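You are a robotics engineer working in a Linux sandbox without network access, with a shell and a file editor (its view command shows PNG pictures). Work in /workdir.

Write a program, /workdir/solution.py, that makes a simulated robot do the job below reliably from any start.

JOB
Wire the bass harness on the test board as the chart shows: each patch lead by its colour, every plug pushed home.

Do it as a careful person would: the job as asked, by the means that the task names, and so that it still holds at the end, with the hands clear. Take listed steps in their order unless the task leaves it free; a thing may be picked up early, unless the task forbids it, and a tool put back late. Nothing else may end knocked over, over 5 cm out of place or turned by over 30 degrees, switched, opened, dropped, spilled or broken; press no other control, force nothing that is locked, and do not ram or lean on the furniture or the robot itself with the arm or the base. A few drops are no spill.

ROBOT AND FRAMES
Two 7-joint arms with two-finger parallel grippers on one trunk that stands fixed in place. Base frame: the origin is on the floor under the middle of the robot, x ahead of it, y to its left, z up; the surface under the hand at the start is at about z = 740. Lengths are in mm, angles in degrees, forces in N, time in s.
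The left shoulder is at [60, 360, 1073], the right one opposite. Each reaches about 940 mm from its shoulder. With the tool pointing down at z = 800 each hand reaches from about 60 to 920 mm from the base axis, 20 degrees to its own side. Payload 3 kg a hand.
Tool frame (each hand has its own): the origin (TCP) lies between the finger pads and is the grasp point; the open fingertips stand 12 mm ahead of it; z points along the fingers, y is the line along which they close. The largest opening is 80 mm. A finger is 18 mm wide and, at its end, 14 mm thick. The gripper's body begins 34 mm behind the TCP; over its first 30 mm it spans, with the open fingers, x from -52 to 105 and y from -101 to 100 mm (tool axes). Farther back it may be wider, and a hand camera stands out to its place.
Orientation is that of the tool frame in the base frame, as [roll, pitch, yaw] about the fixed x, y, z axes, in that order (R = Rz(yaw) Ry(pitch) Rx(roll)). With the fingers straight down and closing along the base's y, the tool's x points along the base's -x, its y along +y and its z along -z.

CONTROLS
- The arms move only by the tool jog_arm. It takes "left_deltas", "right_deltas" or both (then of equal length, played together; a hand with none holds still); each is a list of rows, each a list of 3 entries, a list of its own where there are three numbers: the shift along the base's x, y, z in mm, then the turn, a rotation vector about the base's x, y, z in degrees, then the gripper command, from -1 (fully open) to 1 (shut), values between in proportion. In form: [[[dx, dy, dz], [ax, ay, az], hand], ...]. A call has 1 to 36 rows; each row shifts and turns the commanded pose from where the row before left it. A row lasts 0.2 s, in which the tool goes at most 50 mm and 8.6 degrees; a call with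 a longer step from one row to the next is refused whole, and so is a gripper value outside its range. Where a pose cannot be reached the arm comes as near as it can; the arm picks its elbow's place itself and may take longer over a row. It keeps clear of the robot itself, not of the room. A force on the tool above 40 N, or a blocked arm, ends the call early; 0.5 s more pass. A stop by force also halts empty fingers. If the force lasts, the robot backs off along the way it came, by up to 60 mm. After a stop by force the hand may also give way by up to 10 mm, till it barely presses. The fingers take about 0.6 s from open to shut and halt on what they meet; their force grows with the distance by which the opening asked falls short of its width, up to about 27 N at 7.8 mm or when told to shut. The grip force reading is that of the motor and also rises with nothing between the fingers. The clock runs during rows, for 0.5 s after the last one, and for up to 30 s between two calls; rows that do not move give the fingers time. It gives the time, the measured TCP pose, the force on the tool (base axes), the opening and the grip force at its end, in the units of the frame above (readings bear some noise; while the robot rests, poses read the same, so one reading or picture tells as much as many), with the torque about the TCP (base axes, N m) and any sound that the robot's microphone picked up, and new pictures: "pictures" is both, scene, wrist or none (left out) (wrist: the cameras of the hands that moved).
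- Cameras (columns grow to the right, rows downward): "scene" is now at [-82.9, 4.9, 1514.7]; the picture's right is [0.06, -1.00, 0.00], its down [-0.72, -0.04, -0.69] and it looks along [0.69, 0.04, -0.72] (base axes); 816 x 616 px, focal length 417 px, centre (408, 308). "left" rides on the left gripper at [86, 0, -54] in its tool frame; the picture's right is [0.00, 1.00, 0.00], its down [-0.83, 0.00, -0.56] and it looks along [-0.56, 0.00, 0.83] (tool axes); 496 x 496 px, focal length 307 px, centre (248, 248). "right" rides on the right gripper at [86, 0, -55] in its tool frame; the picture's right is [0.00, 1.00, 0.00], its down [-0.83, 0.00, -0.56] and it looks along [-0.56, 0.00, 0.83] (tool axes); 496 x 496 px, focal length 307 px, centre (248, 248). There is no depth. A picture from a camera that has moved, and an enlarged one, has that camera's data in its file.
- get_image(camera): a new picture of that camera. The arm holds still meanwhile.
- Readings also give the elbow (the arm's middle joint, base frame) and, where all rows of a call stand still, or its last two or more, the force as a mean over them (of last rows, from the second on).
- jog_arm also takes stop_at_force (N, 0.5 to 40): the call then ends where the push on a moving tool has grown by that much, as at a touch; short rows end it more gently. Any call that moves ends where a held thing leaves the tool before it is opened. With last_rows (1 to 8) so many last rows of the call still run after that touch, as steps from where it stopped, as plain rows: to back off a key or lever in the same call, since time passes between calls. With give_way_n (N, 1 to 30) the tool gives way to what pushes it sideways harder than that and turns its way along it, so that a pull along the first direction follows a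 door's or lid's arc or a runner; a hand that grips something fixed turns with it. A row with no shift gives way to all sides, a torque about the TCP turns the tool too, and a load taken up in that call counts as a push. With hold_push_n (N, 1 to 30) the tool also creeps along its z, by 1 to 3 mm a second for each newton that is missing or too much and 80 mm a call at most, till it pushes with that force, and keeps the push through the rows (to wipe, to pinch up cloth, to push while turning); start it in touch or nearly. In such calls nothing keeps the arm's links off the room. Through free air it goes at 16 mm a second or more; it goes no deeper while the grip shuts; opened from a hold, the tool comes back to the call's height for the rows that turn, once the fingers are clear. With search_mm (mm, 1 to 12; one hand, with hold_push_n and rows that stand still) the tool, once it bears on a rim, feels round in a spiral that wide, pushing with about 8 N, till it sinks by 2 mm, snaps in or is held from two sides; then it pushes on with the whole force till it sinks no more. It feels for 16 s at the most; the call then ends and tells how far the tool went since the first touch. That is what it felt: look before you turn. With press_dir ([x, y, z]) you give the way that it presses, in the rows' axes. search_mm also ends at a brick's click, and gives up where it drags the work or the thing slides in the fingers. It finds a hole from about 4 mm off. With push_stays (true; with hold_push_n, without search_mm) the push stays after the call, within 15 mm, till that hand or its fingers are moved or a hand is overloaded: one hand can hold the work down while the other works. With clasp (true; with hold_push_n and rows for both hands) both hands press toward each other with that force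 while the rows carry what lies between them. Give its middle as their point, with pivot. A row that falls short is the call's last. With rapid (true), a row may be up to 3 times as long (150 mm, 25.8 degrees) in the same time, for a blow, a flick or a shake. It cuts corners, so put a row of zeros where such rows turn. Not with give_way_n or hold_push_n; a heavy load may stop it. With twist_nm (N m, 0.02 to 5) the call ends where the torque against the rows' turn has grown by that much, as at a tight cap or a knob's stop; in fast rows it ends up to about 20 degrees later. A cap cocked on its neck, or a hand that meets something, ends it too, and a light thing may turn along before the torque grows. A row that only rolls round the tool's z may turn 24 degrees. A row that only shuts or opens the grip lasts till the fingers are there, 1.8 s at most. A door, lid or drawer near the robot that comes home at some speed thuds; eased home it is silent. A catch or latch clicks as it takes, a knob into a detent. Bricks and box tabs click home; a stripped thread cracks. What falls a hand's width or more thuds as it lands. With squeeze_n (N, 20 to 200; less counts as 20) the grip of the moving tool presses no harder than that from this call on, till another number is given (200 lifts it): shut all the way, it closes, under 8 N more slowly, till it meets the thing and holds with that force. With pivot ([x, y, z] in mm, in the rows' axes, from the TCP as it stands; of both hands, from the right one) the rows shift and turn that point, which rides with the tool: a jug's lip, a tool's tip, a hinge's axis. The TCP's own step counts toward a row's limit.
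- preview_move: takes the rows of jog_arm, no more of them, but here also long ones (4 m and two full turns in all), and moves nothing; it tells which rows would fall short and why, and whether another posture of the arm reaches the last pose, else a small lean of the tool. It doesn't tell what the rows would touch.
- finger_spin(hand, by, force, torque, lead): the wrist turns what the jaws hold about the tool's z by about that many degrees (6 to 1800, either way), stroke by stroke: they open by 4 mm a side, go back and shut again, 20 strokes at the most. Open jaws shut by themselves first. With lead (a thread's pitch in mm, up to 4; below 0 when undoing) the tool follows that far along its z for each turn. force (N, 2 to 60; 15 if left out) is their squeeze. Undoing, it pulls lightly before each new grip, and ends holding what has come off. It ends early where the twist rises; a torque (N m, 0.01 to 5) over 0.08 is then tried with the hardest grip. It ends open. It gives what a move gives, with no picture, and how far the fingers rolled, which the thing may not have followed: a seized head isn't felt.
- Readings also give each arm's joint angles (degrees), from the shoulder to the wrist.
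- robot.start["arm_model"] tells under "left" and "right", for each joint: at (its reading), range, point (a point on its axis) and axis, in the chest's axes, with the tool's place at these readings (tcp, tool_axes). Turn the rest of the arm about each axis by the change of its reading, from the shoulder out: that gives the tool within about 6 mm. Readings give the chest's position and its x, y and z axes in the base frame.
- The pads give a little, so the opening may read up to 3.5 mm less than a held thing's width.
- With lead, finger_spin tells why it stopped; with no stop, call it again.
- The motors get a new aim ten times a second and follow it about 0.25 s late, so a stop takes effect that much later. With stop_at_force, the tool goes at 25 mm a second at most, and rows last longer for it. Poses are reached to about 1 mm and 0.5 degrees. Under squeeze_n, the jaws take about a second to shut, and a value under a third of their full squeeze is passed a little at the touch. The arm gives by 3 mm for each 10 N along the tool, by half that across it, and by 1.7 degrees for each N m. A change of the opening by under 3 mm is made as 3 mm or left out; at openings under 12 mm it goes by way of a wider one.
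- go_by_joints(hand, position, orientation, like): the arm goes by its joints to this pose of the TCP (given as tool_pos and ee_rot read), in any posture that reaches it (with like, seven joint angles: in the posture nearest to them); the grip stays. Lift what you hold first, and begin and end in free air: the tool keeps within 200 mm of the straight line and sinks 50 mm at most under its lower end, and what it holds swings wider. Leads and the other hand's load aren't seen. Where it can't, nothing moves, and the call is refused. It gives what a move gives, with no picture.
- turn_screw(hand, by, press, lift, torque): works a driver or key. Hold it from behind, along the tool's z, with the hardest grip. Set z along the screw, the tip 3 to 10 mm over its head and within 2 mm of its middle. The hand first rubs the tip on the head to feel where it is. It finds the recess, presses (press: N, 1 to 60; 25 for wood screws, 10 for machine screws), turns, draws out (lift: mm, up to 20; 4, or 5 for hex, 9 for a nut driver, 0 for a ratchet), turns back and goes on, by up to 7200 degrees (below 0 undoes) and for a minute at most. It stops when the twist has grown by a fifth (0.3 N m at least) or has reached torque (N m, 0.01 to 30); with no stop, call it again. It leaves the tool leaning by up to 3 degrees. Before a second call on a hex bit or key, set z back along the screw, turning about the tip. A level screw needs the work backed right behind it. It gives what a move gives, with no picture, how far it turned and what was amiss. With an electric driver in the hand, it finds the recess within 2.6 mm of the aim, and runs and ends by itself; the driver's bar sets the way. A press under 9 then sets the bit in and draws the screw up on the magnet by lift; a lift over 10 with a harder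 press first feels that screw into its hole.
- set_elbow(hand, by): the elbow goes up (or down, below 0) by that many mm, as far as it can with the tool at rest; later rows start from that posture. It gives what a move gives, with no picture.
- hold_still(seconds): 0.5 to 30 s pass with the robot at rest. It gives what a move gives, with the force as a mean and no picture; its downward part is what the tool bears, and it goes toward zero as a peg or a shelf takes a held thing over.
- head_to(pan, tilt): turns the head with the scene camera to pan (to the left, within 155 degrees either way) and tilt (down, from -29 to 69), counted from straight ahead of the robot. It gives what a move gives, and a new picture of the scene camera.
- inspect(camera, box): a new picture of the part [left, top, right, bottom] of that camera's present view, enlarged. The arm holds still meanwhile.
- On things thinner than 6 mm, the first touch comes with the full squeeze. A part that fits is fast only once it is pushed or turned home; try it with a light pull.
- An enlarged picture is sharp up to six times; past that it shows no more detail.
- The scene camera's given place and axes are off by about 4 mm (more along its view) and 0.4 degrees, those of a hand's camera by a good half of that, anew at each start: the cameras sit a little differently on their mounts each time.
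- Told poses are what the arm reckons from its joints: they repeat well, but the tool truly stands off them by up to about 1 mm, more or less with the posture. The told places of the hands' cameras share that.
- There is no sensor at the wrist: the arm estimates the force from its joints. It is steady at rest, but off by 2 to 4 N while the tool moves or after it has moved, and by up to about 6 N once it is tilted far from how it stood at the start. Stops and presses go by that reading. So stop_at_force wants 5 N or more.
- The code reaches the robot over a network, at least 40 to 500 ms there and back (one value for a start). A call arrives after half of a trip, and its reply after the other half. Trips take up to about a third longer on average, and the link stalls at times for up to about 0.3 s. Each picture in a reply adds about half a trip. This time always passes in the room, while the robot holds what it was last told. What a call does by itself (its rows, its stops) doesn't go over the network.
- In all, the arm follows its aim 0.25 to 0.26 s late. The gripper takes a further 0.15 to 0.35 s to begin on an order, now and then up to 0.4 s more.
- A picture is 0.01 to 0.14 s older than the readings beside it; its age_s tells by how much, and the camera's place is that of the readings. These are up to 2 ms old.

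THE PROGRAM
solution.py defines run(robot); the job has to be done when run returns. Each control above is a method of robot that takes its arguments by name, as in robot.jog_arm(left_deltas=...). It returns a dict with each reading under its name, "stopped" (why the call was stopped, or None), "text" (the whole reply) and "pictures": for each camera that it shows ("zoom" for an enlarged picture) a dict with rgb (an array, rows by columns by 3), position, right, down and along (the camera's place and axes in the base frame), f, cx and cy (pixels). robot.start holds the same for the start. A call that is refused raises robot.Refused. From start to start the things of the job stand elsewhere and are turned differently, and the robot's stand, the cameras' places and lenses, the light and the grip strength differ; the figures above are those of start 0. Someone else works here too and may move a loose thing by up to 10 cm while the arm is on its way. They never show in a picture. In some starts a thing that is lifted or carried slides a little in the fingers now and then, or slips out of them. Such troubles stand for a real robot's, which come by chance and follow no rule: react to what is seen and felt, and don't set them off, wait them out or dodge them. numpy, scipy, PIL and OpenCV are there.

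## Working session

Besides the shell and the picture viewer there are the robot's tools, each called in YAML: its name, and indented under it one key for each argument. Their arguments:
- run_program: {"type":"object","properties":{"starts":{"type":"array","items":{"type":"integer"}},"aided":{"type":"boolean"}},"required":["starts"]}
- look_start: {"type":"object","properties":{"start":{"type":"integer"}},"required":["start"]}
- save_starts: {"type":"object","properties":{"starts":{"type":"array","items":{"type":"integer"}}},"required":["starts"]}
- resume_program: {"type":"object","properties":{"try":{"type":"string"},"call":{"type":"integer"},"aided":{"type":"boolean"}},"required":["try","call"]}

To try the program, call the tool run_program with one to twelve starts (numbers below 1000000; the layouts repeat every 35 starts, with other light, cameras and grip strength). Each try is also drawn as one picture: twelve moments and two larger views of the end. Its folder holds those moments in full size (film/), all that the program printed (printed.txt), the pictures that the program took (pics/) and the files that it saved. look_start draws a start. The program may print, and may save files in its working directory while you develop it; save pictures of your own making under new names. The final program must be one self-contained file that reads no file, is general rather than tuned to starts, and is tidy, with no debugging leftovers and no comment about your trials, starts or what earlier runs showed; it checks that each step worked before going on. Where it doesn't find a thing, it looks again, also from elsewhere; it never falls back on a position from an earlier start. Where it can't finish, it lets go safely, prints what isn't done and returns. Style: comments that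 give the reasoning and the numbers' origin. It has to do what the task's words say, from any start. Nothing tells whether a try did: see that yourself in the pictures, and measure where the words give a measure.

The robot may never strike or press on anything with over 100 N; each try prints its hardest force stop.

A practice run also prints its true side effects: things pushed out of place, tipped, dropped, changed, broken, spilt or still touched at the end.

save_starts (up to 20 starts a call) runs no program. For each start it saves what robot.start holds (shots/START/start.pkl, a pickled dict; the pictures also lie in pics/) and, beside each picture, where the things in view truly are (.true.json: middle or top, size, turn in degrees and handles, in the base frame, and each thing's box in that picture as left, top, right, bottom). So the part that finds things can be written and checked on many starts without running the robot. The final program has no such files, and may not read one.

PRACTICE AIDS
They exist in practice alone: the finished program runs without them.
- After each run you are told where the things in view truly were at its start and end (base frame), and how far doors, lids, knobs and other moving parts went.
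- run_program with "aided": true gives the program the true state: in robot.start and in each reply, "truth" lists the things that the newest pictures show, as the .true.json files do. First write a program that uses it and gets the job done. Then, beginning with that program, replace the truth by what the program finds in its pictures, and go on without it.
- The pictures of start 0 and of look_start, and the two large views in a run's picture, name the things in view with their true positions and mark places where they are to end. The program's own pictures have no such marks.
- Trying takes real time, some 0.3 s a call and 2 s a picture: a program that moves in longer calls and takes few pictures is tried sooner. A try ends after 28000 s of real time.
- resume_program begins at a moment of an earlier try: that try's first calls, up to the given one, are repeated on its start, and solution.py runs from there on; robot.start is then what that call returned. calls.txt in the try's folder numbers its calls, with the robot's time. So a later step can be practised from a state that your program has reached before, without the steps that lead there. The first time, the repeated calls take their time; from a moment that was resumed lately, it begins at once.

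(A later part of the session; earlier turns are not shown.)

View /workdir/v/a.png

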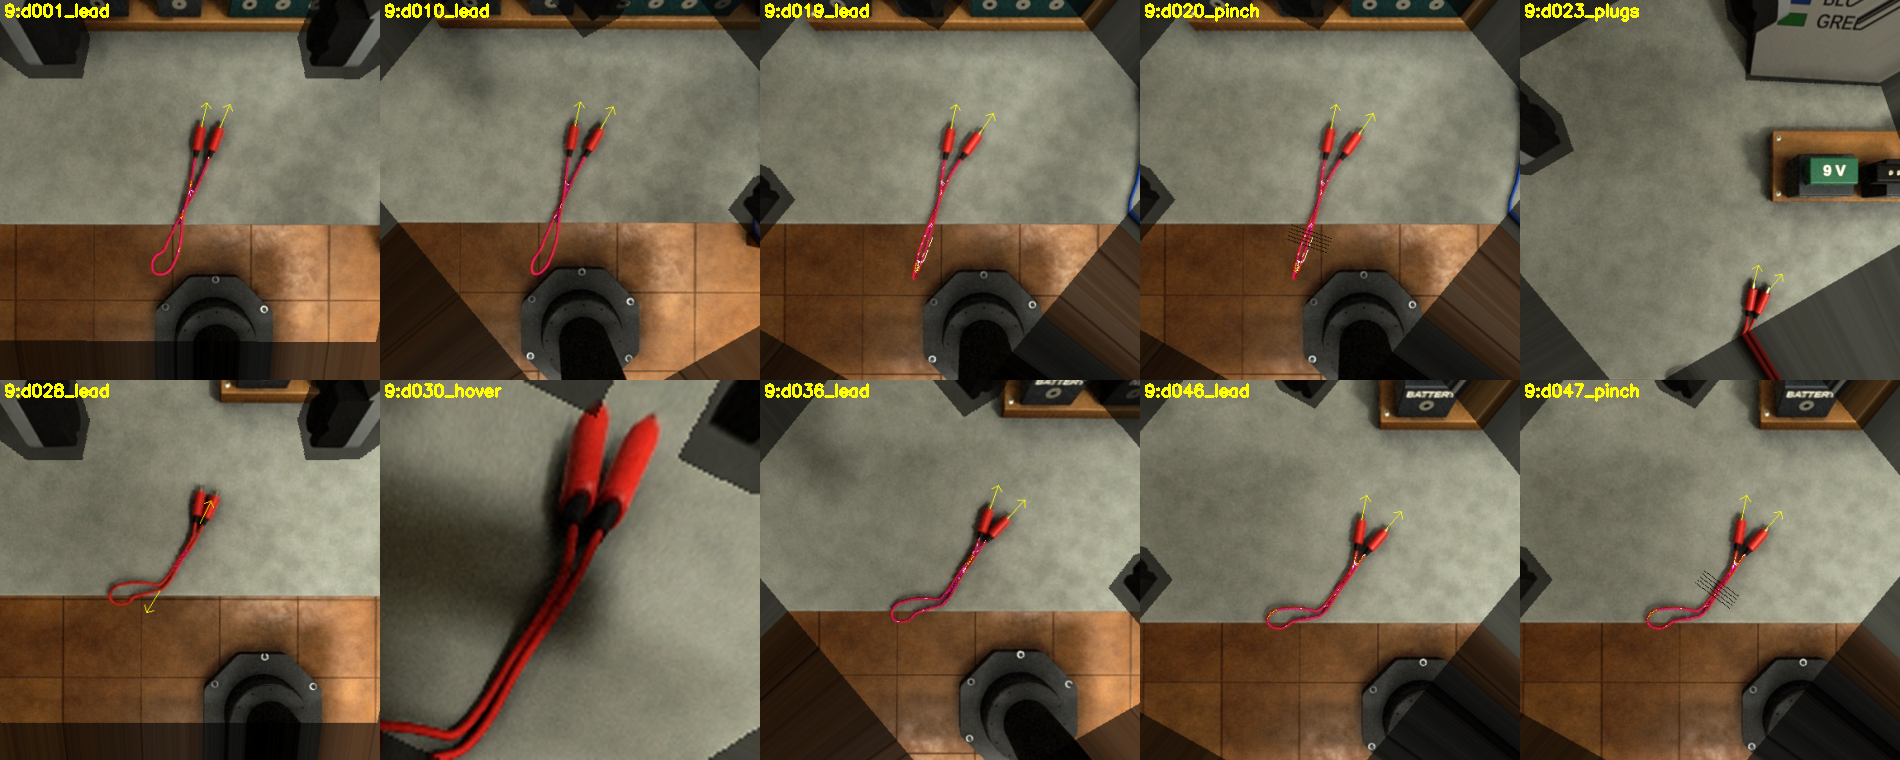

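```bash
cd /workdir; ls; wc -l src/*.py
```

```text
boards.pkl
frames.pkl
pics
runs
shots
solution.py
src
src_019
start0
tools
v
   26 src/debug.py
  141 src/p1_model.py
  140 src/p2_see.py
  185 src/p3_leads.py
  123 src/p4_close.py
  214 src/p5_arm.py
  718 src/p6_job.py
 1547 total
```

```bash
cd /workdir; cat src/p6_job.py | head -520
```

```text
# ==== The job ===================================================================================

PITCH = 15.0        # lean of the hand that holds a plug: its body then clears the board's blocks
GRIP_BACK = 3.0     # the fingers stand this far behind the barrel's middle, to keep off the socket
PLUG_OPEN = 23.0    # opening that fits between plugs 36 mm apart
PLUG_U = -96.0      # where plugs are laid out: room for the hand to turn, the loop still on the table
HANG, HANG_BACK = 380.0, 58.0   # a lead that hangs from one plug ends this far under and behind the TCP


def box_round(points, margin):
    low, high = np.min(points, 0) - margin, np.max(points, 0) + margin
    return low[0], high[0], low[1], high[1]


def footprint(pose, opening, along=FINGER_HALF + 1.5):
    """Points on the table that the fingers sweep as they shut."""
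    across = opening / 2 + FINGER_THICK + 1
    a, b = (x.reshape(-1, 1) for x in np.meshgrid(np.arange(-along, along + 0.1, 1.5), np.arange(-across, across, 1.5)))
    return on_tool(pose, [0, 0, FINGER_END - 3]) + a * heading(pose[3]) + b * heading(pose[3] + 90)


class Job:
    def __init__(self, robot):
        self.robot = robot
        self.arms = [Arm(robot, hand) for hand in HANDS]
        self.board = self.chart = self.wiring = None
        self.scene_error = np.zeros(3)          # of the head camera, from the board seen by both kinds
        self.whole = None                       # that camera's last whole picture
        self.leads = {}                         # colour: the lead as last seen
        self.clutter = {}                       # colour: points of it that the head camera saw
        self.laid = {}                          # colour: where its loose plugs lie ready
        self.seated = set()                     # sockets with their plug home
        self.proud = {}                         # socket: how far its plug stands off from home
        self.sockets = {}                       # (hand, socket): its place as that hand measured it

    # ---- getting about ---------------------------------------------------------------------

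    def room(self, pose, opening):
        """How far the hand stays from the board and the chart, and its body from the table."""
        body = on_tool(pose, BODY_POINTS)
        fingers = clearance(on_tool(pose, finger_points(opening)), self.board, self.chart).min()
        return min(fingers + 3, clearance(body, self.board, self.chart).min(), body[:, 2].min() - TABLE - 8)

    def travel(self, arm, pose, **options):
        """Up, over and down, no higher than it takes to clear everything; the other arm is parked."""
        for other in self.arms:
            if other is not arm:
                self.park(other)
        self.fly(arm, pose, **options)

    def fly(self, arm, pose, lowest=TABLE + 85, **options):
        for height in np.arange(lowest, TABLE + 400, 45):
            a, b = (raised(end, max(height - end[2], 0)) for end in (arm.aim, pose))
            if self.chart is None or all(self.room(a + share * (b - a), arm.opening) > 10 for share in np.linspace(0, 1, 14)):
                break
        arm.go(a, b, pose, **options)

    def park(self, arm):
        arm.untwist()
        if not arm.parked():
            self.fly(arm, arm.home)

    def viewpoint(self, target, height, turn=0.0, arms=None):
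        """An arm and a pose from which its camera looks down on the target from this height, as
        steeply as the reach allows, with the target clear of the fingers."""
        choices = []
        for arm, slant, yaw in itertools.product(arms or self.arms, (5, 15, 25, 35, 45), (0, -30, 30, -60, 60)):
            pose = pose_of([0, 0, 0], turn + yaw, slant - 26)
            camera = [*target[:2], TABLE + height] - height * np.tan(np.radians(slant)) * heading(pose[3])
            pose[:3] = camera - on_tool(pose, [86, 0, -54])
            slack = arm.slack(pose)
            if slack > 35 and self.room(pose, 80) > 45:
                choices.append((slant + abs(yaw) / 4 - slack / 60, len(choices), arm, pose))
        if not choices:
            raise Failed("no hand can look there")
        return min(choices)[2:]

    def covers(self):
        """What hides the table from a camera, or would be taken for a loose plug."""
        return [chart_corners(self.chart)] + [
            self.board.to_base(corners(-39, 0, SOCKET_V[k] - 8, SOCKET_V[k] + 8, SOCKET_UP - 7, SOCKET_UP + 7))
            for k in self.seated]

    def top_view(self, view, box, z=TABLE + 4):
        return TopView(view, box, z, block_corners(self.board))

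    # ---- first look ------------------------------------------------------------------------

    def scene(self, points=None, hidden=()):
        """The head camera's picture, or an enlarged part of it that holds these points."""
        if points is None:
            self.whole = View(self.robot.get_image(camera="scene")["pictures"]["scene"], self.scene_error)
            return self.whole
        picture = self.robot.inspect(camera="scene", box=zoom_box(self.whole, points))["pictures"]["zoom"]
        return View(picture, self.scene_error, hidden)

    def prepare(self):
        for arm in self.arms:
            self.park(arm)
        for pan, tilt in ((None, None), (0, 44), (-12, 40), (12, 48)):
            if pan is not None:
                self.robot.head_to(pan=pan, tilt=tilt)
            self.scene()
            self.board = find_board(self.scene(corners(520, 820, -440, 380, TABLE, TABLE + 80)))
            chart = self.board and find_chart(self.whole, self.board)
            if chart:
                view = self.scene(chart_corners(chart))
                self.chart = find_chart(view, self.board, chart) or chart
                self.wiring = read_chart(view, self.chart)
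            if self.wiring:
                break
        else:
            raise Failed("the board or its chart can't be made out")
        # The hands measure the board's two ends; that also tells how far the head camera errs.
        seen, ends = self.board, []
        for arm, socket in zip(self.arms, (0, 7)):
            self.calibrate(arm)
            ends.append(self.measure_socket(arm, socket, 18))
        row, middle = ends[0] - ends[1], np.mean(ends, 0)
        self.board = Frame(middle[0], middle[1], np.degrees(np.arctan2(-row[0], row[1])))
        self.scene_error = self.board.to_base([0, 0, 0]) - seen.to_base([0, 0, 0])

    def calibrate(self, arm):
        """Looks at the fingertips against the bare table."""
        arm.opening = 50.0
        for v in (70, -20, 150):
            self.travel(arm, pose_of(self.board.to_base([-190, arm.side * v, 85]), 0, -15), rest=2)
            view = arm.zoom(on_tool(arm.pose(), corners(-9, 9, -42, 42, -10, 14)))
            arm.camera_error = camera_error(view, arm.pose(), arm.width())
            if arm.camera_error is not None:
                return
        raise Failed(f"the {arm.hand} hand's camera doesn't show its fingertips")

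    def measure_socket(self, arm, socket, spread=6.0):
        """A socket's place as seen from nearly the pose in which this hand will push the plug
        in, so that the arm's own errors drop out. The ring's size gives its distance."""
        for back, up in ((55, 14), (80, 35)):
            if (arm.hand, socket) not in self.sockets:
                guess = socket_place(self.board, socket)
                arm.opening = 44.0
                self.travel(arm, pose_of(guess - back * heading(self.board.yaw) + [0, 0, up], self.board.yaw, PITCH), rest=2)
                view = arm.zoom(guess + corners(0, 0, -spread - 9, spread + 9, -spread - 9, spread + 9))
                ring = find_ring(view, self.board, guess, spread)
                if ring:
                    self.sockets[arm.hand, socket] = view.place + (ring[0] - view.place) * RING_R / ring[1]
        if (arm.hand, socket) not in self.sockets:
            raise Failed(f"socket {socket + 1} doesn't show")
        return self.sockets[arm.hand, socket]

    def survey(self):
        """Where all leads lie, by the head camera, one half of the table at a time."""
        for arm in self.arms:
            self.park(arm)
        self.chart = find_chart(self.scene(), self.board) or self.chart
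        self.leads = {colour: Lead() for colour in COLOURS}
        self.clutter = {colour: np.zeros((0, 3)) for colour in COLOURS}
        for side in (1, -1):
            area = self.board.to_base(corners(-290, 300, -130 * side, 630 * side, 0, 0))
            top = self.top_view(self.scene(area, self.covers()), box_round(area, 0))
            for colour in COLOURS:
                lead = top.lead(colour)
                self.leads[colour] = max(self.leads[colour], lead, key=lambda l: (len(l.plugs), len(l.cord)))
                self.clutter[colour] = np.vstack([self.clutter[colour], lead.points()])

    def open_sockets(self, colour):
        return [socket for socket in self.wiring[colour] if socket not in self.seated]

    # ---- laying a lead out -----------------------------------------------------------------

    def examine(self, colour, attempt):
        """The lead in space, from three pictures taken above it. Where the head camera didn't
        find it, it is sought behind the board, which hides that part of the table."""
        lead = self.leads[colour]
        if lead.plugs:
            # Part of the cord may be hidden; it then most likely runs on behind the plugs.
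            points = np.vstack([lead.points()] + [plug.at(np.array([-60.0, -130])) for plug in lead.plugs])
            targets = [(points.min(0) + points.max(0)) / 2]
        else:
            targets = [self.board.to_base([u, v, 0]) for u, v in
                       ((70, 230), (70, -230), (70, 0), (-110, 170), (-110, -170), (0, 430), (0, -430))]
        for target in targets:
            try:
                arm, pose = self.viewpoint(target, 330, (0, 1, -1)[attempt % 3] * -50 * np.sign(target[1]))
            except Failed:
                continue
            arm.opening = 80.0
            self.travel(arm, pose, rest=2)
            box = box_round([target], 230)
            top = self.top_view(arm.look(self.covers()), box)
            if top.plugs(colour):
                more = []
                for shift in ((-30, 50), (-30, -50)):
                    arm.go(moved(pose, shift[0] * heading(pose[3]) + shift[1] * heading(pose[3] + 90)), rest=2)
                    more.append(self.top_view(arm.look(self.covers()), box))
                self.leads[colour] = top.lead(colour, more)
                return top
        raise Failed(f"the {colour} lead is nowhere to be seen")

    def burdens(self, colour, top):
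        """For each other loose lead: how much it burdens this one, and this one it."""
        lead = top.lead(colour)
        others = {other: top.lead(other) for other in COLOURS if other != colour and len(self.open_sockets(other)) == 2}
        return {other: (lead.burden(each), each.burden(lead)) for other, each in others.items()}

    def plan_pinch(self, colour, top, attempt):
        """The best way to pinch the cord near its middle, or None: with the fingers across it,
        only this cord between them, and the hand clear of the board and the chart. Later attempts
        aim beside the middle, so that the plugs will lie one behind the other."""
        lead, others, choices = self.leads[colour], top.others(colour), []
        own = lead.points()
        ideal = min(lead.run.max(initial=0), CORD_LONG / 2) if len(lead.plugs) == 2 else CORD_LONG / 2
        ideal -= (0, 0, 25, 0, 25, 110)[attempt % 6]
        for k in np.flatnonzero((lead.run > 20) & (lead.run < CORD_LONG - 20))[::2]:
            point, course = lead.cord[k], lead.course(k)
            along = np.degrees(np.arctan2(course[1], course[0]))
            overhang = 2 * max(TABLE_FRONT - 10 - self.board.to_local(point)[0], 0)     # it sags there
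            for askew, pitch, opening in itertools.product((0, -22, 22), (0, -18, 18, -32, 32), (22.0, 13.0)):
                cost = (abs(lead.run[k] - ideal) + abs(askew) / 2 + abs(pitch) / 2 + (22 - opening)
                        + 60 * course[2] ** 2 + overhang)
                choices += [(cost, k, wrap(along + askew + flip), pitch, opening) for flip in (0, 180)]
        best = (np.inf, None)
        for cost, k, yaw, pitch, opening in sorted(choices):
            if cost >= best[0]:
                break
            # The fingertips go past the cord, or till they touch what it lies on.
            point = lead.cord[k]
            pose = pose_of(point, yaw, pitch)
            pose[:3] -= (FINGER_END - 3) * tool_axes(*pose[3:])[:, 2]
            on_base = clearance(point - [0, 0, 7], self.board, self.chart) < 4
            floor = TABLE + (BASE[4] if on_base and point[2] > TABLE + BASE[4] - 2 else 0)
            pose[2] = max(point[2] - 5, floor) + tip_drop(pitch)
            arm = max(self.arms, key=lambda arm: arm.slack(pose))
            if arm.slack(pose) < 0:
                continue
            spot = footprint(pose, opening)
            cost += 4 * (top.value(others, spot) > 0.45).sum() + abs(wrap(yaw)) / 40
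            foreign = own[np.linalg.norm(own - point, axis=1) > 13]
            cost += 40 * (spatial.cKDTree(footprint(pose, opening, FINGER_HALF)).query(foreign)[0].min(initial=9) < 1.2)
            if cost >= best[0]:
                continue
            room = min(self.room(raised(pose, up), opening) for up in (3.5, 30, 60, 100))
            cost += 2 * max(14 - room, 0)
            if room > 6 and cost < best[0]:
                best = (cost, (arm, pose, opening, k))
        return best[1]

    def pinch(self, colour, arm, pose, opening, k):
        """Takes the cord, after a last look from just above, as it may have been moved."""
        lead = self.leads[colour]
        arm.opening = opening
        self.travel(arm, raised(pose, 32), rest=2)
        piece = lead.cord[np.linalg.norm(lead.cord - lead.cord[k], axis=1) < 9]
        view = arm.look()
        if view.sees(piece).all():
            top = TopView(view, box_round(piece, 50), lead.cord[k, 2])
            shifts = np.arange(-7, 7.1, 0.5)[:, None] * heading(pose[3] + 90)
            found = top.value(top.maps[colour], piece + shifts[:, None]).mean(1)
            found = np.convolve(found, np.ones(5) / 5, "same")
            if found.max() < 0.25:
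                raise Failed(f"the {colour} cord isn't where it was")
            pose = moved(pose, shifts[(found - 0.01 * np.linalg.norm(shifts, axis=1)).argmax()])
        self.touch_down(arm, pose)
        arm.grip(0.0)
        DEBUG(self, "pinched", arm.width(), arm.pose() - pose)
        if not arm.holds() or arm.width() > 4.8:        # more than one cord
            raise Failed(f"the fingers missed the {colour} cord")

    def touch_down(self, arm, pose):
        """Lowers the open fingers to a light touch on the table, or to 4 mm under the pose. After
        a stop by force the hand barely presses, so the fingers can slide."""
< truncated lines 273-284 >
... + sum(1e3 * (abs(places - v) < half) for v, half in taken)
            if each == colour:
                return places[cost.argmin()]
            taken.append((np.mean(ends), np.ptp(ends) / 2 + 85))
            if self.open_sockets(each):
                taken.append((places[cost.argmin()], 115))

    def crowding(self, colour):
        """A function that tells how much a strip of table (u from, to, v from, to) lacks of the
        38 mm that it should keep from the other leads, so that fingers fit in between."""
        others = [self.board.to_local(self.clutter[other]) for other in COLOURS if other != colour]
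        for other in COLOURS:
            if other != colour and not self.open_sockets(other):
                ends = [SOCKET_V[socket] for socket in self.wiring[other]]
                others.append(lattice(-170, -40, min(ends), max(ends), 0, 0, 15))
        tree = spatial.cKDTree(np.vstack(others + [[[1e4, 1e4, 0]]])[:, :2])
        return lambda *strip: max(38 - tree.query(lattice(*strip, 0, 0, 12)[:, :2])[0].min(), 0)

    def free_places(self, colour, leg):
        """Where a lead's plugs may be laid, as (u, v), best first. They lie 70 mm apart, with
        `leg` mm of cord behind them; a long leg needs the deeper table beside the board."""
        crowd, want = self.crowding(colour), self.wanted_slot(colour)
        places = [(u, v) for u, v in itertools.product((PLUG_U, PLUG_U + 25, 0.0, 60.0), np.arange(-480.0, 481, 5))
                  if (u < -50 or abs(v) > BASE[3] + 75) and u - leg > TABLE_FRONT - 35]
        return sorted(places, key=lambda at: abs(at[1] - want) + abs(at[0] - PLUG_U)
                      + 9 * crowd(at[0] - 120, at[0] + 25, at[1] - 35, at[1] + 35))

    def plan_laying(self, colour, arm, yaw, leg):
        """The poses that lay a hanging lead down. The hand sinks and draws back at once, so the
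        plugs tip over with their pins toward the board; these touch 11 mm ahead of the barrels."""
        high = leg + 40
        # The top of the loop lies across the way it is drawn.
        yaws = sorted(self.board.yaw + np.array([90, -90]), key=lambda each: abs(each - yaw))
        for (u, v), lean, yaw in itertools.product(self.free_places(colour, leg), (0, 15, 30), yaws):
            # A leaning hand reaches farther across; it comes upright as it sinks.
            pitch = -lean * arm.side * np.sign(yaw)
            poses = [pose_of(self.board.to_base([u + 11 - back * high, v, max(up * high, 25)]), yaw, pitch * up)
                     for back, up in ((0, 1), (0.12, 0.83), (0.32, 0.64), (0.57, 0.38), (0.86, 0.1))]
            if all(arm.slack(pose) > 0 and self.room(pose, 24) > 10 for pose in poses):
                return poses
        raise Failed(f"there is no room to lay the {colour} lead down")

    def lay_out(self, colour, attempt, waiting=()):
        """Brings a loose lead to where its plugs can be taken, after any lead that lies on it. A
        plain, free loop goes by the middle of its cord, anything else rather by a plug."""
        self.survey()
        top = self.examine(colour, attempt)
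        for other, (borne, given) in self.burdens(colour, top).items():
            if borne > given and other not in waiting and attempt < 4:
                self.lay_out(other, attempt, (*waiting, colour))
                self.survey()
                top = self.examine(colour, attempt)
                break
        lead, pinch = self.leads[colour], self.plan_pinch(colour, top, attempt)
        plain = (pinch and lead.open_loop() and lead.run[pinch[-1]] > CORD_LONG / 2 - 30
                 and all(borne < 60 for borne, _ in self.burdens(colour, top).values()))
        DEBUG(self, "lead", colour, len(lead.plugs), len(lead.cord), lead.run.max(initial=0), lead.open_loop(), str(self.burdens(colour, top)), plain, top=top, lead=lead)
        # Whatever didn't work, the next attempt goes another way.
        if attempt % 3 != (0 if plain else 2) and (self.lay_by_plug(colour, top) or self.part_plugs(colour, lead.plugs)):
            return
        if not pinch:
            raise Failed(f"the {colour} lead's cord can't be reached")
        arm, pose, opening, k = pinch
        leg = max(lead.run[k], CORD_LONG - lead.run[k])
        path = self.plan_laying(colour, arm, pose[3], leg)
        DEBUG(self, "pinch whole", arm.hand, pose, opening, lead.run[k], path[0], top=top, lead=lead, k=k)
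        self.pinch(colour, arm, pose, opening, k)
        self.carry(colour, arm, path)
        arm.grip(22.0)
        arm.go(raised(arm.aim, 60), step=20, rest=0)
        self.laid[colour] = path[-1][:3] + leg * heading(self.board.yaw)

    def lay_by_plug(self, colour, top):
        """Lays a lead out by one of its plugs; False if none can be taken."""
        plugs = self.leads[colour].plugs
        for plug in plugs:
            twins = [twin for twin in plugs if twin is not plug]
            grip = self.plan_grip(colour, plug, twins, top)
            if grip:
                # The cord remembers its bend, so the plugs keep their sides.
                side = np.sign((plug.place - (twins or plugs)[0].place) @ heading(plug.yaw + 90)) or 1
                v = next(v for u, v in self.free_places(colour, 0) if u == PLUG_U and min(
                    grip[0].slack(pose) for pose in self.hanging_path(v - 35 * side, v + 35 * side, PITCH)) > -25)
                self.take_plug(colour, plug, *grip)
                self.lay_other_end(colour, grip[0], v - 35 * side, v + 35 * side)
                self.let_go()
                self.laid[colour] = self.board.to_base([PLUG_U - 20, v, 0])
                return True
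        return False

    def part_plugs(self, colour, plugs):
        """Pushes apart two plugs that have no room for a finger between them; False if it can't.
        Leaning by 35 degrees, the shut fingers' edge slides past one barrel and under the other's side."""
        if len(plugs) < 2 or np.linalg.norm(plugs[0].place - plugs[1].place) > 33:
            return False
        choices = []
        for arm, (stays, goes) in itertools.product(self.arms, (plugs, plugs[::-1])):
            yaw = wrap(stays.yaw + 90 * np.sign((goes.place - stays.place) @ heading(stays.yaw + 90)))
            edge = np.array([*stays.place[:2], TABLE]) - tool_axes(yaw, -35) @ [-FINGER_HALF, 0, FINGER_END]
            path = [pose_of(edge + ahead * heading(yaw) + [0, 0, up], yaw, -35)
                    for ahead, up in ((-8, 40), (-8, 18.6), (16, 1.8), (70, 1.8), (70, 40))]
            if all(self.room(pose, 0) > 8 for pose in path):
                choices.append((min(arm.slack(pose) for pose in path), len(choices), arm, path))
        if not choices or max(choices)[0] < 0:
            return False
        arm, path = max(choices)[2:]
        arm.opening = 4.0
        self.travel(arm, path[0])
        arm.go(path[1], step=10, rest=2)
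        arm.aim = arm.pose()
        DEBUG(self, "part", arm.hand, path[2], arm.aim - path[1])
        arm.go(*path[2:], step=4, stop_at_force=10)
        self.laid[colour] = (plugs[0].place + plugs[1].place) / 2
        return True

    def carry(self, colour, arm, path):
        """Takes a held lead straight up till it hangs free, then before the board and along it,
        and down the path. Should it slip, it falls far from the table's edge. A cord that has
        caught on something mustn't be torn, so the lift stops at 15 N."""
        self.laid.pop(colour, None)
        u, v, _ = self.board.to_local(arm.aim[:3])
        over = 95 if u > -25 and abs(v) < BASE[3] + 70 else 45      # the board is 84 mm high
        up = arm.within_reach(raised(arm.aim, path[0][2] + over - arm.aim[2]))
        u, v = self.board.to_local(path[0][:3])[0], self.board.to_local(up[:3])[1]
        front = arm.within_reach(pose_of(self.board.to_base([min(u, PLUG_U + 11), v, up[2] - TABLE]), *up[3:]))
        arm.go(up, step=5, rest=0, stop_at_force=15)
        if arm.holds():
            arm.go(front, arm.within_reach(raised(path[0], 45)), step=28, rest=4)
        if not arm.holds():
            raise Failed(f"the {colour} lead slipped out of the fingers")
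        arm.set_down_at = pose_of([*path[-1][:2], TABLE + tip_drop(path[-1][4])], *path[-1][3:])
        arm.go(*path, step=18)

    def place_beside(self, colour, socket):
        """The cost and the v of the best place for a lead's other plug while one is in this
        socket: free, on the side of its own socket, and a natural loop's 80 mm away."""
        crowd, v = self.crowding(colour), SOCKET_V[socket]
        side = np.sign(SOCKET_V[sum(self.wiring[colour]) - socket] - v)
        return min((abs(side * apart - 80) / 2 + 9 * crowd(PLUG_U - 60, PLUG_U + 25, v + apart, v + apart), v + apart)
                   for apart in np.r_[-160:-59:5, 60:161:5])

    def hanging_path(self, far, held, pitch):
        """As plan_laying, for a lead that hangs from a plug: it lays the other plug at v = far
        and comes round in a loop to v = held."""
        places = [[PLUG_U + 11 + HANG_BACK - back, far, HANG - down]
                  for back, down in ((0, 0), (25, 36), (67, 76), (120, 130), (150, 165))]
        return [pose_of(self.board.to_base(place), self.board.yaw, pitch) for place in places + [[PLUG_U, held, 90]]]

    def lay_other_end(self, colour, arm, far, held):
        """Lets the whole lead hang from the held plug, which undoes any tangle, and lays it anew."""
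        DEBUG(self, "hang", far, held, arm.hand)
        self.carry(colour, arm, [arm.within_reach(pose) for pose in self.hanging_path(far, held, arm.aim[4])])
        self.laid[colour] = self.board.to_base([PLUG_U - 20, far, 0])

    # ---- plugging in -----------------------------------------------------------------------

    def socket_pose(self, socket):
        return pose_of(socket_place(self.board, socket), self.board.yaw, PITCH)

    def look_for_plugs(self, colour):
        """The loose plugs of a lead that was laid out, and the top view.
        The second look is from higher up; a seated plug may have drawn the other after it."""
        target, sockets = self.laid[colour], self.open_sockets(colour)
        arm = max(self.arms, key=lambda arm: min(arm.slack(self.socket_pose(sockets[0])),
                                                 arm.slack(pose_of(target, 0, PITCH)) - 20))
        for height in (200, 330):
            arm, pose = self.viewpoint(target, height, arms=[arm])
            arm.opening = 80.0
            self.travel(arm, pose, rest=2)
            top = self.top_view(arm.look(self.covers()), box_round([target], 0.75 * height), TABLE + BARREL_R)
            plugs = top.plugs(colour, len(sockets))
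            if len(plugs) == len(sockets):
                break
            for socket in self.seated.intersection(self.wiring[colour]):
                target = (target + self.board.to_base([PLUG_U, SOCKET_V[socket], 0])) / 2
        return plugs, top

    def grip_pose(self, plug, askew, pitch):
        """The fingertips stand on the table, with the pads on the barrel at any pitch."""
        back = GRIP_BACK + 9 * (np.sin(np.radians(pitch)) - np.sin(np.radians(PITCH)))
        place = plug.place - back * heading(plug.yaw + askew)
        return pose_of([*place[:2], TABLE + tip_drop(pitch)], plug.yaw + askew, pitch)

    def plan_grip(self, colour, plug, twins, top, socket=None):
        """An arm, an opening, an angle askew and a pitch to take this plug with, or None. The hand
        may stand askew to keep its body off the board, as the fingers turn the light plug straight."""
        strangers = top.others(colour)
        ways = itertools.product((0, -10, 10, -20, 20), (PITCH, PITCH + 8), (PLUG_OPEN, 17.0))
        for askew, pitch, opening in sorted(ways, key=lambda way: abs(way[0]) + 2 * way[1] - way[2]):
            pose, opening = self.grip_pose(plug, askew, pitch), opening + 0.35 * abs(askew)
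            spot = footprint(pose, opening, FINGER_HALF + 2)
            beside = spot[abs((spot - plug.place) @ heading(plug.yaw + 90)) > BARREL_R + 4]
            crowd = (top.value(strangers, spot) > 0.6).sum() + (top.value(top.maps[colour], beside) > 0.6).sum()
            # The bare pin of the other plug shows in no colour's map.
            on_pin = any(spatial.cKDTree(spot).query(twin.at(np.arange(14.0, 28)))[0].min() < 2 for twin in twins)
            room = min(self.room(raised(pose, up), opening) for up in (0, 35, 70))
            poses = [pose] if socket is None else [pose, moved(self.socket_pose(socket), -20 * heading(self.board.yaw))]
            slack = {arm: min(map(arm.slack, poses)) for arm in self.arms}
            arm = max(self.arms, key=lambda arm: slack[arm] + 30 * (slack[arm] > 0 and not arm.parked()))
            if crowd < 8 and not on_pin and room > 6 and slack[arm] > 0:
                DEBUG(self, "grip", socket, arm.hand, askew, pitch, opening, crowd, room, arm.slack(pose))
                return arm, opening, askew, pitch
        DEBUG(self, "no grip", socket, crowd, on_pin, room)
        return None

    def choose_plug(self, colour, plugs, top):
        """The plug to take next, its socket, whether the other end has to be laid anew, and the
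        grip; or None."""
        sockets, choices = self.open_sockets(colour), []
        plugs = sorted(plugs, key=lambda plug: -self.board.to_local(plug.place)[1])
        for k, socket in itertools.product(range(len(plugs)), sockets):
            # The shortest way disturbs the other plug least, unless it takes the cord over that plug.
            cost, others = abs(SOCKET_V[socket] - self.board.to_local(plugs[k].place)[1]), plugs[:k] + plugs[k + 1:]
            anew = len(sockets) == 2
            if anew and others and socket == sockets[k]:
                u, v, _ = self.board.to_local(others[0].place)
                outward = (SOCKET_V[socket] - v) * (1 - 2 * k)
                anew = not (-180 < u < -45 and 33 < outward < 210 and abs(wrap(others[0].yaw - self.board.yaw)) < 70)
            choices.append((1000 + cost / 10 + self.place_beside(colour, socket)[0] if anew else cost, k, socket, anew, others))
        for _, k, socket, anew, others in sorted(choices):
            grip = self.plan_grip(colour, plugs[k], others, top, socket)
            if grip:
                return plugs[k], socket, anew, grip
        return None

    def plug_in(self, colour):
        """Puts one of a lead's loose plugs into its socket. If none lies fit to be taken, the
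        lead is marked to be laid out anew."""
        plugs, top = self.look_for_plugs(colour)
        DEBUG(self, "plugs", colour, *[np.r_[self.board.to_local(p.place)[:2], p.yaw, 10 * p.score] for p in plugs], top=top, lead=Lead(plugs))
        choice = self.choose_plug(colour, plugs, top)
        if not choice:
            del self.laid[colour]
            return
        plug, socket, anew, (arm, *grip) = choice
        self.measure_socket(arm, socket)
        self.take_plug(colour, plug, arm, *grip)
```

```bash
cd /workdir; sed -n 262,292p src/p6_job.py; echo ......; sed -n 518,720p src/p6_job.py
```

```text
                raise Failed(f"the {colour} cord isn't where it was")
            pose = moved(pose, shifts[(found - 0.01 * np.linalg.norm(shifts, axis=1)).argmax()])
        self.touch_down(arm, pose)
        arm.grip(0.0)
        DEBUG(self, "pinched", arm.width(), arm.pose() - pose)
        if not arm.holds() or arm.width() > 4.8:        # more than one cord
            raise Failed(f"the fingers missed the {colour} cord")

    def touch_down(self, arm, pose):
        """Lowers the open fingers to a light touch on the table, or to 4 mm under the pose. After
        a stop by force the hand barely presses, so the fingers can slide."""
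        arm.go(raised(pose, 9), step=14)
        arm.aim = arm.pose()
        if arm.move(raised(pose, -4), step=1.6, stop_at_force=6) and arm.pose()[2] > pose[2] + 3:
            raise Failed("the fingers came down on something")

    def wanted_slot(self, colour):
        """The v at which a lead is best laid out: near its sockets, but beside the loops that
        the leads before it will make, and beside those of them that have yet to be laid out."""
        places, taken = np.arange(-480.0, 481, 5), []
        for each in COLOURS:
            ends = [SOCKET_V[socket] for socket in self.wiring[each]]
            cost = abs(places - np.mean(ends)) + sum(1e3 * (abs(places - v) < half) for v, half in taken)
            if each == colour:
                return places[cost.argmin()]
            taken.append((np.mean(ends), np.ptp(ends) / 2 + 85))
            if self.open_sockets(each):
                taken.append((places[cost.argmin()], 115))

    def crowding(self, colour):
        """A function that tells how much a strip of table (u from, to, v from, to) lacks of the
......
        plug, socket, anew, (arm, *grip) = choice
        self.measure_socket(arm, socket)
        self.take_plug(colour, plug, arm, *grip)
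        if anew:
            self.lay_other_end(colour, arm, self.place_beside(colour, socket)[1], SOCKET_V[socket])
        self.push_home(arm, colour, socket)
        if not anew:
            self.laid[colour] = max(plugs, key=lambda each: each is not plug).place

    def take_plug(self, colour, plug, arm, opening, askew, pitch):
        """Grips a plug by its barrel and lifts it. A last look from just above tells if it has
        been moved meanwhile."""
        pose = self.grip_pose(plug, askew, pitch)
        arm.opening = opening
        self.travel(arm, raised(pose, 42), rest=2)
        top = TopView(arm.look(), box_round([plug.place], 70), TABLE + BARREL_R)
        shown = top.value(top.maps[colour], plug.at(np.arange(-6.0, 15, 4))[:, None]
                          + np.array([[-2], [2]]) * heading(plug.yaw + 90))
        DEBUG(self, "hover", int(100 * np.median(shown)), top=top)
        if np.median(shown) < 0.2:
            raise Failed(f"the {colour} plug isn't where it was")
        self.touch_down(arm, pose)
        self.shut_on_plug(arm, colour)
        arm.go(raised(arm.aim, 15), step=8, rest=0)
        arm.go(raised(arm.aim, SOCKET_UP + 5), step=22, rest=0)

    def shut_on_plug(self, arm, colour):
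        arm.grip(0.0)
        if not 9.0 < arm.width() < 12.0:        # the 11 mm barrel reads a little over 10
            raise Failed(f"the fingers missed the {colour} plug")

    def pose_for(self, hold, pin_tip):
        """The pose that holds the plug level and square to the board with its tip at this place."""
        tip, pitch = hold
        return pose_of(pin_tip - tool_axes(self.board.yaw, pitch) @ tip, self.board.yaw, pitch)

    def planned_hold(self, colour, pitch):
        """A hold is the pin's tip in the tool frame and the pitch at which the plug is level.
        This is the one that a plug lying flat on the table gives."""
        tip = [GRIP_BACK + BARREL_HALF + PIN[colour], 0, BARREL_R - tip_drop(pitch)]
        return tip @ tool_axes(0, pitch), pitch

    def measure_hold(self, arm, colour):
        """The true hold; a plug may have been taken tilted, or have slid."""
        pose = arm.pose()
        if arm.width() < 9:
            raise Failed(f"the {colour} plug slipped out of the fingers")
        view = arm.zoom(on_tool(pose, corners(-22, 26, -10, 10, -2, 14)))
        found = find_held_plug(view, pose, colour)
        DEBUG(self, "held", found and found[0] - pose[:3], found and found[1], arm.width(), view=view, arm=arm, colour=colour)
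        middle, tilt = found or (pose[:3], 90.0)
        # Slid back, the fingers would meet the board too soon; slid forward, the pads hide the
        # rim. Past these pitches the hand's body would meet the board, or its camera the cords.
        if not (-1.2 < (middle - pose[:3]) @ heading(pose[3]) < 7 and abs(tilt) < 18 and 3 < pose[4] - tilt < 35):
            raise Failed(f"the {colour} plug sits badly in the fingers")
        axis = np.cos(np.radians(tilt)) * heading(pose[3]) + [0, 0, np.sin(np.radians(tilt))]
        return (middle + (BARREL_HALF + PIN[colour]) * axis - pose[:3]) @ tool_axes(*pose[3:]), pose[4] - tilt

    def push_home(self, arm, colour, socket):
        """Pushes the held plug in till it is heard to snap. The socket's funnel takes a pin that
        is 1.5 mm off; after a miss the plug is measured again, then aimed round about."""
        hole, (forward, left, up) = self.sockets[arm.hand, socket], self.board.axes()
        hold = self.planned_hold(colour, arm.set_down_at[4])
        # From here the camera sees the plug against the board's dark face, below the bright ring.
        stand_off = hole - 40 * forward - 6 * up
        pose = self.pose_for(hold, stand_off)
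        arm.go(raised(pose, max(arm.aim[2] - pose[2], 0)), pose, step=22, rest=2)
        for aside, higher in ((0, 0), (0, 0), (0, 1.3), (0, -1.3), (1.3, 0), (-1.3, 0)):
            hold = self.measure_hold(arm, colour)
            mouth = self.pose_for(hold, hole + aside * left + higher * up)
            arm.go(moved(mouth, -12 * forward), moved(mouth, -4 * forward), step=10)
            arm.settle(moved(mouth, -4 * forward))
            start = arm.aim
            # Plugs snap at about 15 N and slide in the fingers at 27 N. The arm gives under
            # that push, so it is aimed 9 mm past home and stopped by the force.
            arm.move(moved(start, (4 + PIN[colour] + 9) * forward), step=0.8, stop_at_force=22)
            DEBUG(self, "push", socket, bool(arm.reply["stopped"]), arm.heard("snap"), arm.pose() - moved(mouth, PIN[colour] * forward), arm.force())
            if arm.heard("snap"):
                self.seated.add(socket)
                arm.move(moved(arm.pose(), -0.5 * forward))
                arm.grip(19.0)
                arm.go(moved(arm.aim, -3 * forward), moved(arm.aim, 40 * up - 8 * forward), step=10, rest=0)
                return
            arm.go(start, step=3, rest=0)
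            arm.go(self.pose_for(hold, stand_off), step=10, rest=2)
        raise Failed(f"the {colour} plug won't go into socket {socket + 1}")

    def unplug(self, colour, arm, socket):
        """Takes a plug that stands in its socket and draws it straight out."""
        forward, gap = heading(self.board.yaw), self.proud.pop(socket, 0.0)
        hole = self.sockets.setdefault((arm.hand, socket), socket_place(self.board, socket))
        pose = self.pose_for(self.planned_hold(colour, PITCH), hole + (PIN[colour] - gap) * forward)
        arm.opening = PLUG_OPEN
        self.travel(arm, raised(pose, 35))
        arm.go(pose, step=4, stop_at_force=9)
        self.shut_on_plug(arm, colour)
        arm.set_down_at = pose_of(self.board.to_base([PLUG_U, SOCKET_V[socket], tip_drop(PITCH)]), self.board.yaw, PITCH)
        self.seated.discard(socket)
        arm.go(moved(pose, -28 * forward), step=2, rest=0)
        DEBUG(self, "unplugged", socket, arm.width(), arm.heard("pop"))

    def push_again(self, colour, socket):
        """For a plug that stands in its socket but isn't home."""
        arm = max(self.arms, key=lambda arm: arm.slack(self.socket_pose(socket)))
        self.unplug(colour, arm, socket)
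        self.push_home(arm, colour, socket)

    def start_over(self, colour):
        """For a lead with one plug home and the other where it can't be taken or seen."""
        self.survey()
        seated = self.seated.intersection(self.wiring[colour]).pop()
        socket = min(self.wiring[colour], key=lambda each: self.place_beside(colour, each)[0] + 40 * (each != seated))
        arm = max(self.arms, key=lambda arm: min(arm.slack(self.socket_pose(each)) for each in (socket, seated)))
        if socket != seated:
            self.measure_socket(arm, socket)
        self.unplug(colour, arm, seated)
        self.lay_other_end(colour, arm, self.place_beside(colour, socket)[1], SOCKET_V[socket])
        self.push_home(arm, colour, socket)

    def check_sockets(self, colours):
        """Looks down on these leads' sockets and notes which plugs are home, and which stand proud."""
        colour_of = {socket: colour for colour in colours for socket in self.wiring[colour]}
        for half in (range(4), range(4, 8)):
            sockets = [socket for socket in half if socket in colour_of]
            if not sockets:
                continue
            holes = np.array([socket_place(self.board, socket) for socket in sockets])
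            arm, pose = self.viewpoint((holes[0] + holes[-1]) / 2 - 45 * heading(self.board.yaw), 250)
            arm.opening = 80.0
            self.travel(arm, pose, rest=2)
            view = arm.zoom(holes[:, None] + corners(-55, 5, -12, 12, 0, 0))
            DEBUG(self, "check", sockets, view=view, arm=arm, colour="all")
            for socket, hole in zip(sockets, holes):
                home = Plug(hole - BARREL_HALF * heading(self.board.yaw), self.board.yaw)
                shift = barrel_shift(view, colour_of[socket], home, 1 - PIN[colour_of[socket]], 6)
                self.seated.discard(socket)
                self.proud.pop(socket, None)
                if shift is not None and shift > -2.5:  # the measure itself errs by 1.5 mm
                    self.seated.add(socket)
                elif shift is not None:
                    self.proud[socket] = -shift

    # ---- the whole -------------------------------------------------------------------------

    def let_go(self):
        """Sets down what the hands hold, opens them and lifts them clear."""
        for arm in self.arms:
            if arm.holds():
                above = raised(arm.set_down_at, max(arm.aim[2] - arm.set_down_at[2], 0))
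                arm.move(above, raised(arm.set_down_at, 2), step=5, stop_at_force=12)
            if not arm.parked():
                arm.grip(max(arm.opening, 20.0))
                arm.move(raised(arm.aim, 45), step=14)

    def wire(self, colour):
        """Does whichever step a lead needs next, till both its plugs are home."""
        layings = troubles = 0
        doubt = False
        while (doubt or self.open_sockets(colour)) and layings + troubles < 12:
            proud = [socket for socket in self.wiring[colour] if socket in self.proud]
            try:
                if doubt:
                    self.check_sockets([colour])
                    doubt = False
                elif proud:
                    self.push_again(colour, proud[0])
                elif colour in self.laid:
                    self.plug_in(colour)
                elif len(self.open_sockets(colour)) == 1:
                    layings += 1
                    self.start_over(colour)
                else:
                    layings += 1
                    self.lay_out(colour, layings - 1)
            except (Failed, self.robot.Refused) as trouble:
                print(f"Trying again: {trouble}.")
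                DEBUG(self, "TROUBLE", str(trouble))
                troubles += 1
                doubt = any((arm.hand, socket) in self.sockets for arm in self.arms for socket in self.wiring[colour])
                if troubles % 3 == 0:
                    self.laid.pop(colour, None)
                self.let_go()


def run(robot):
    job = Job(robot)
    try:
        job.prepare()
        for _ in range(3):
            for colour in COLOURS:
                job.wire(colour)
            job.check_sockets(COLOURS)
            if len(job.seated) == len(SOCKET_V):
                break
        for arm in job.arms:
            job.park(arm)
    except (Failed, robot.Refused) as trouble:
        print(f"Stopped: {trouble}.")
        job.let_go()
    undone = [colour for colour in COLOURS if not job.wiring or job.open_sockets(colour)]
    print(f"Not done, these leads aren't home: {', '.join(undone)}." if undone else "All eight plugs are home.")
```

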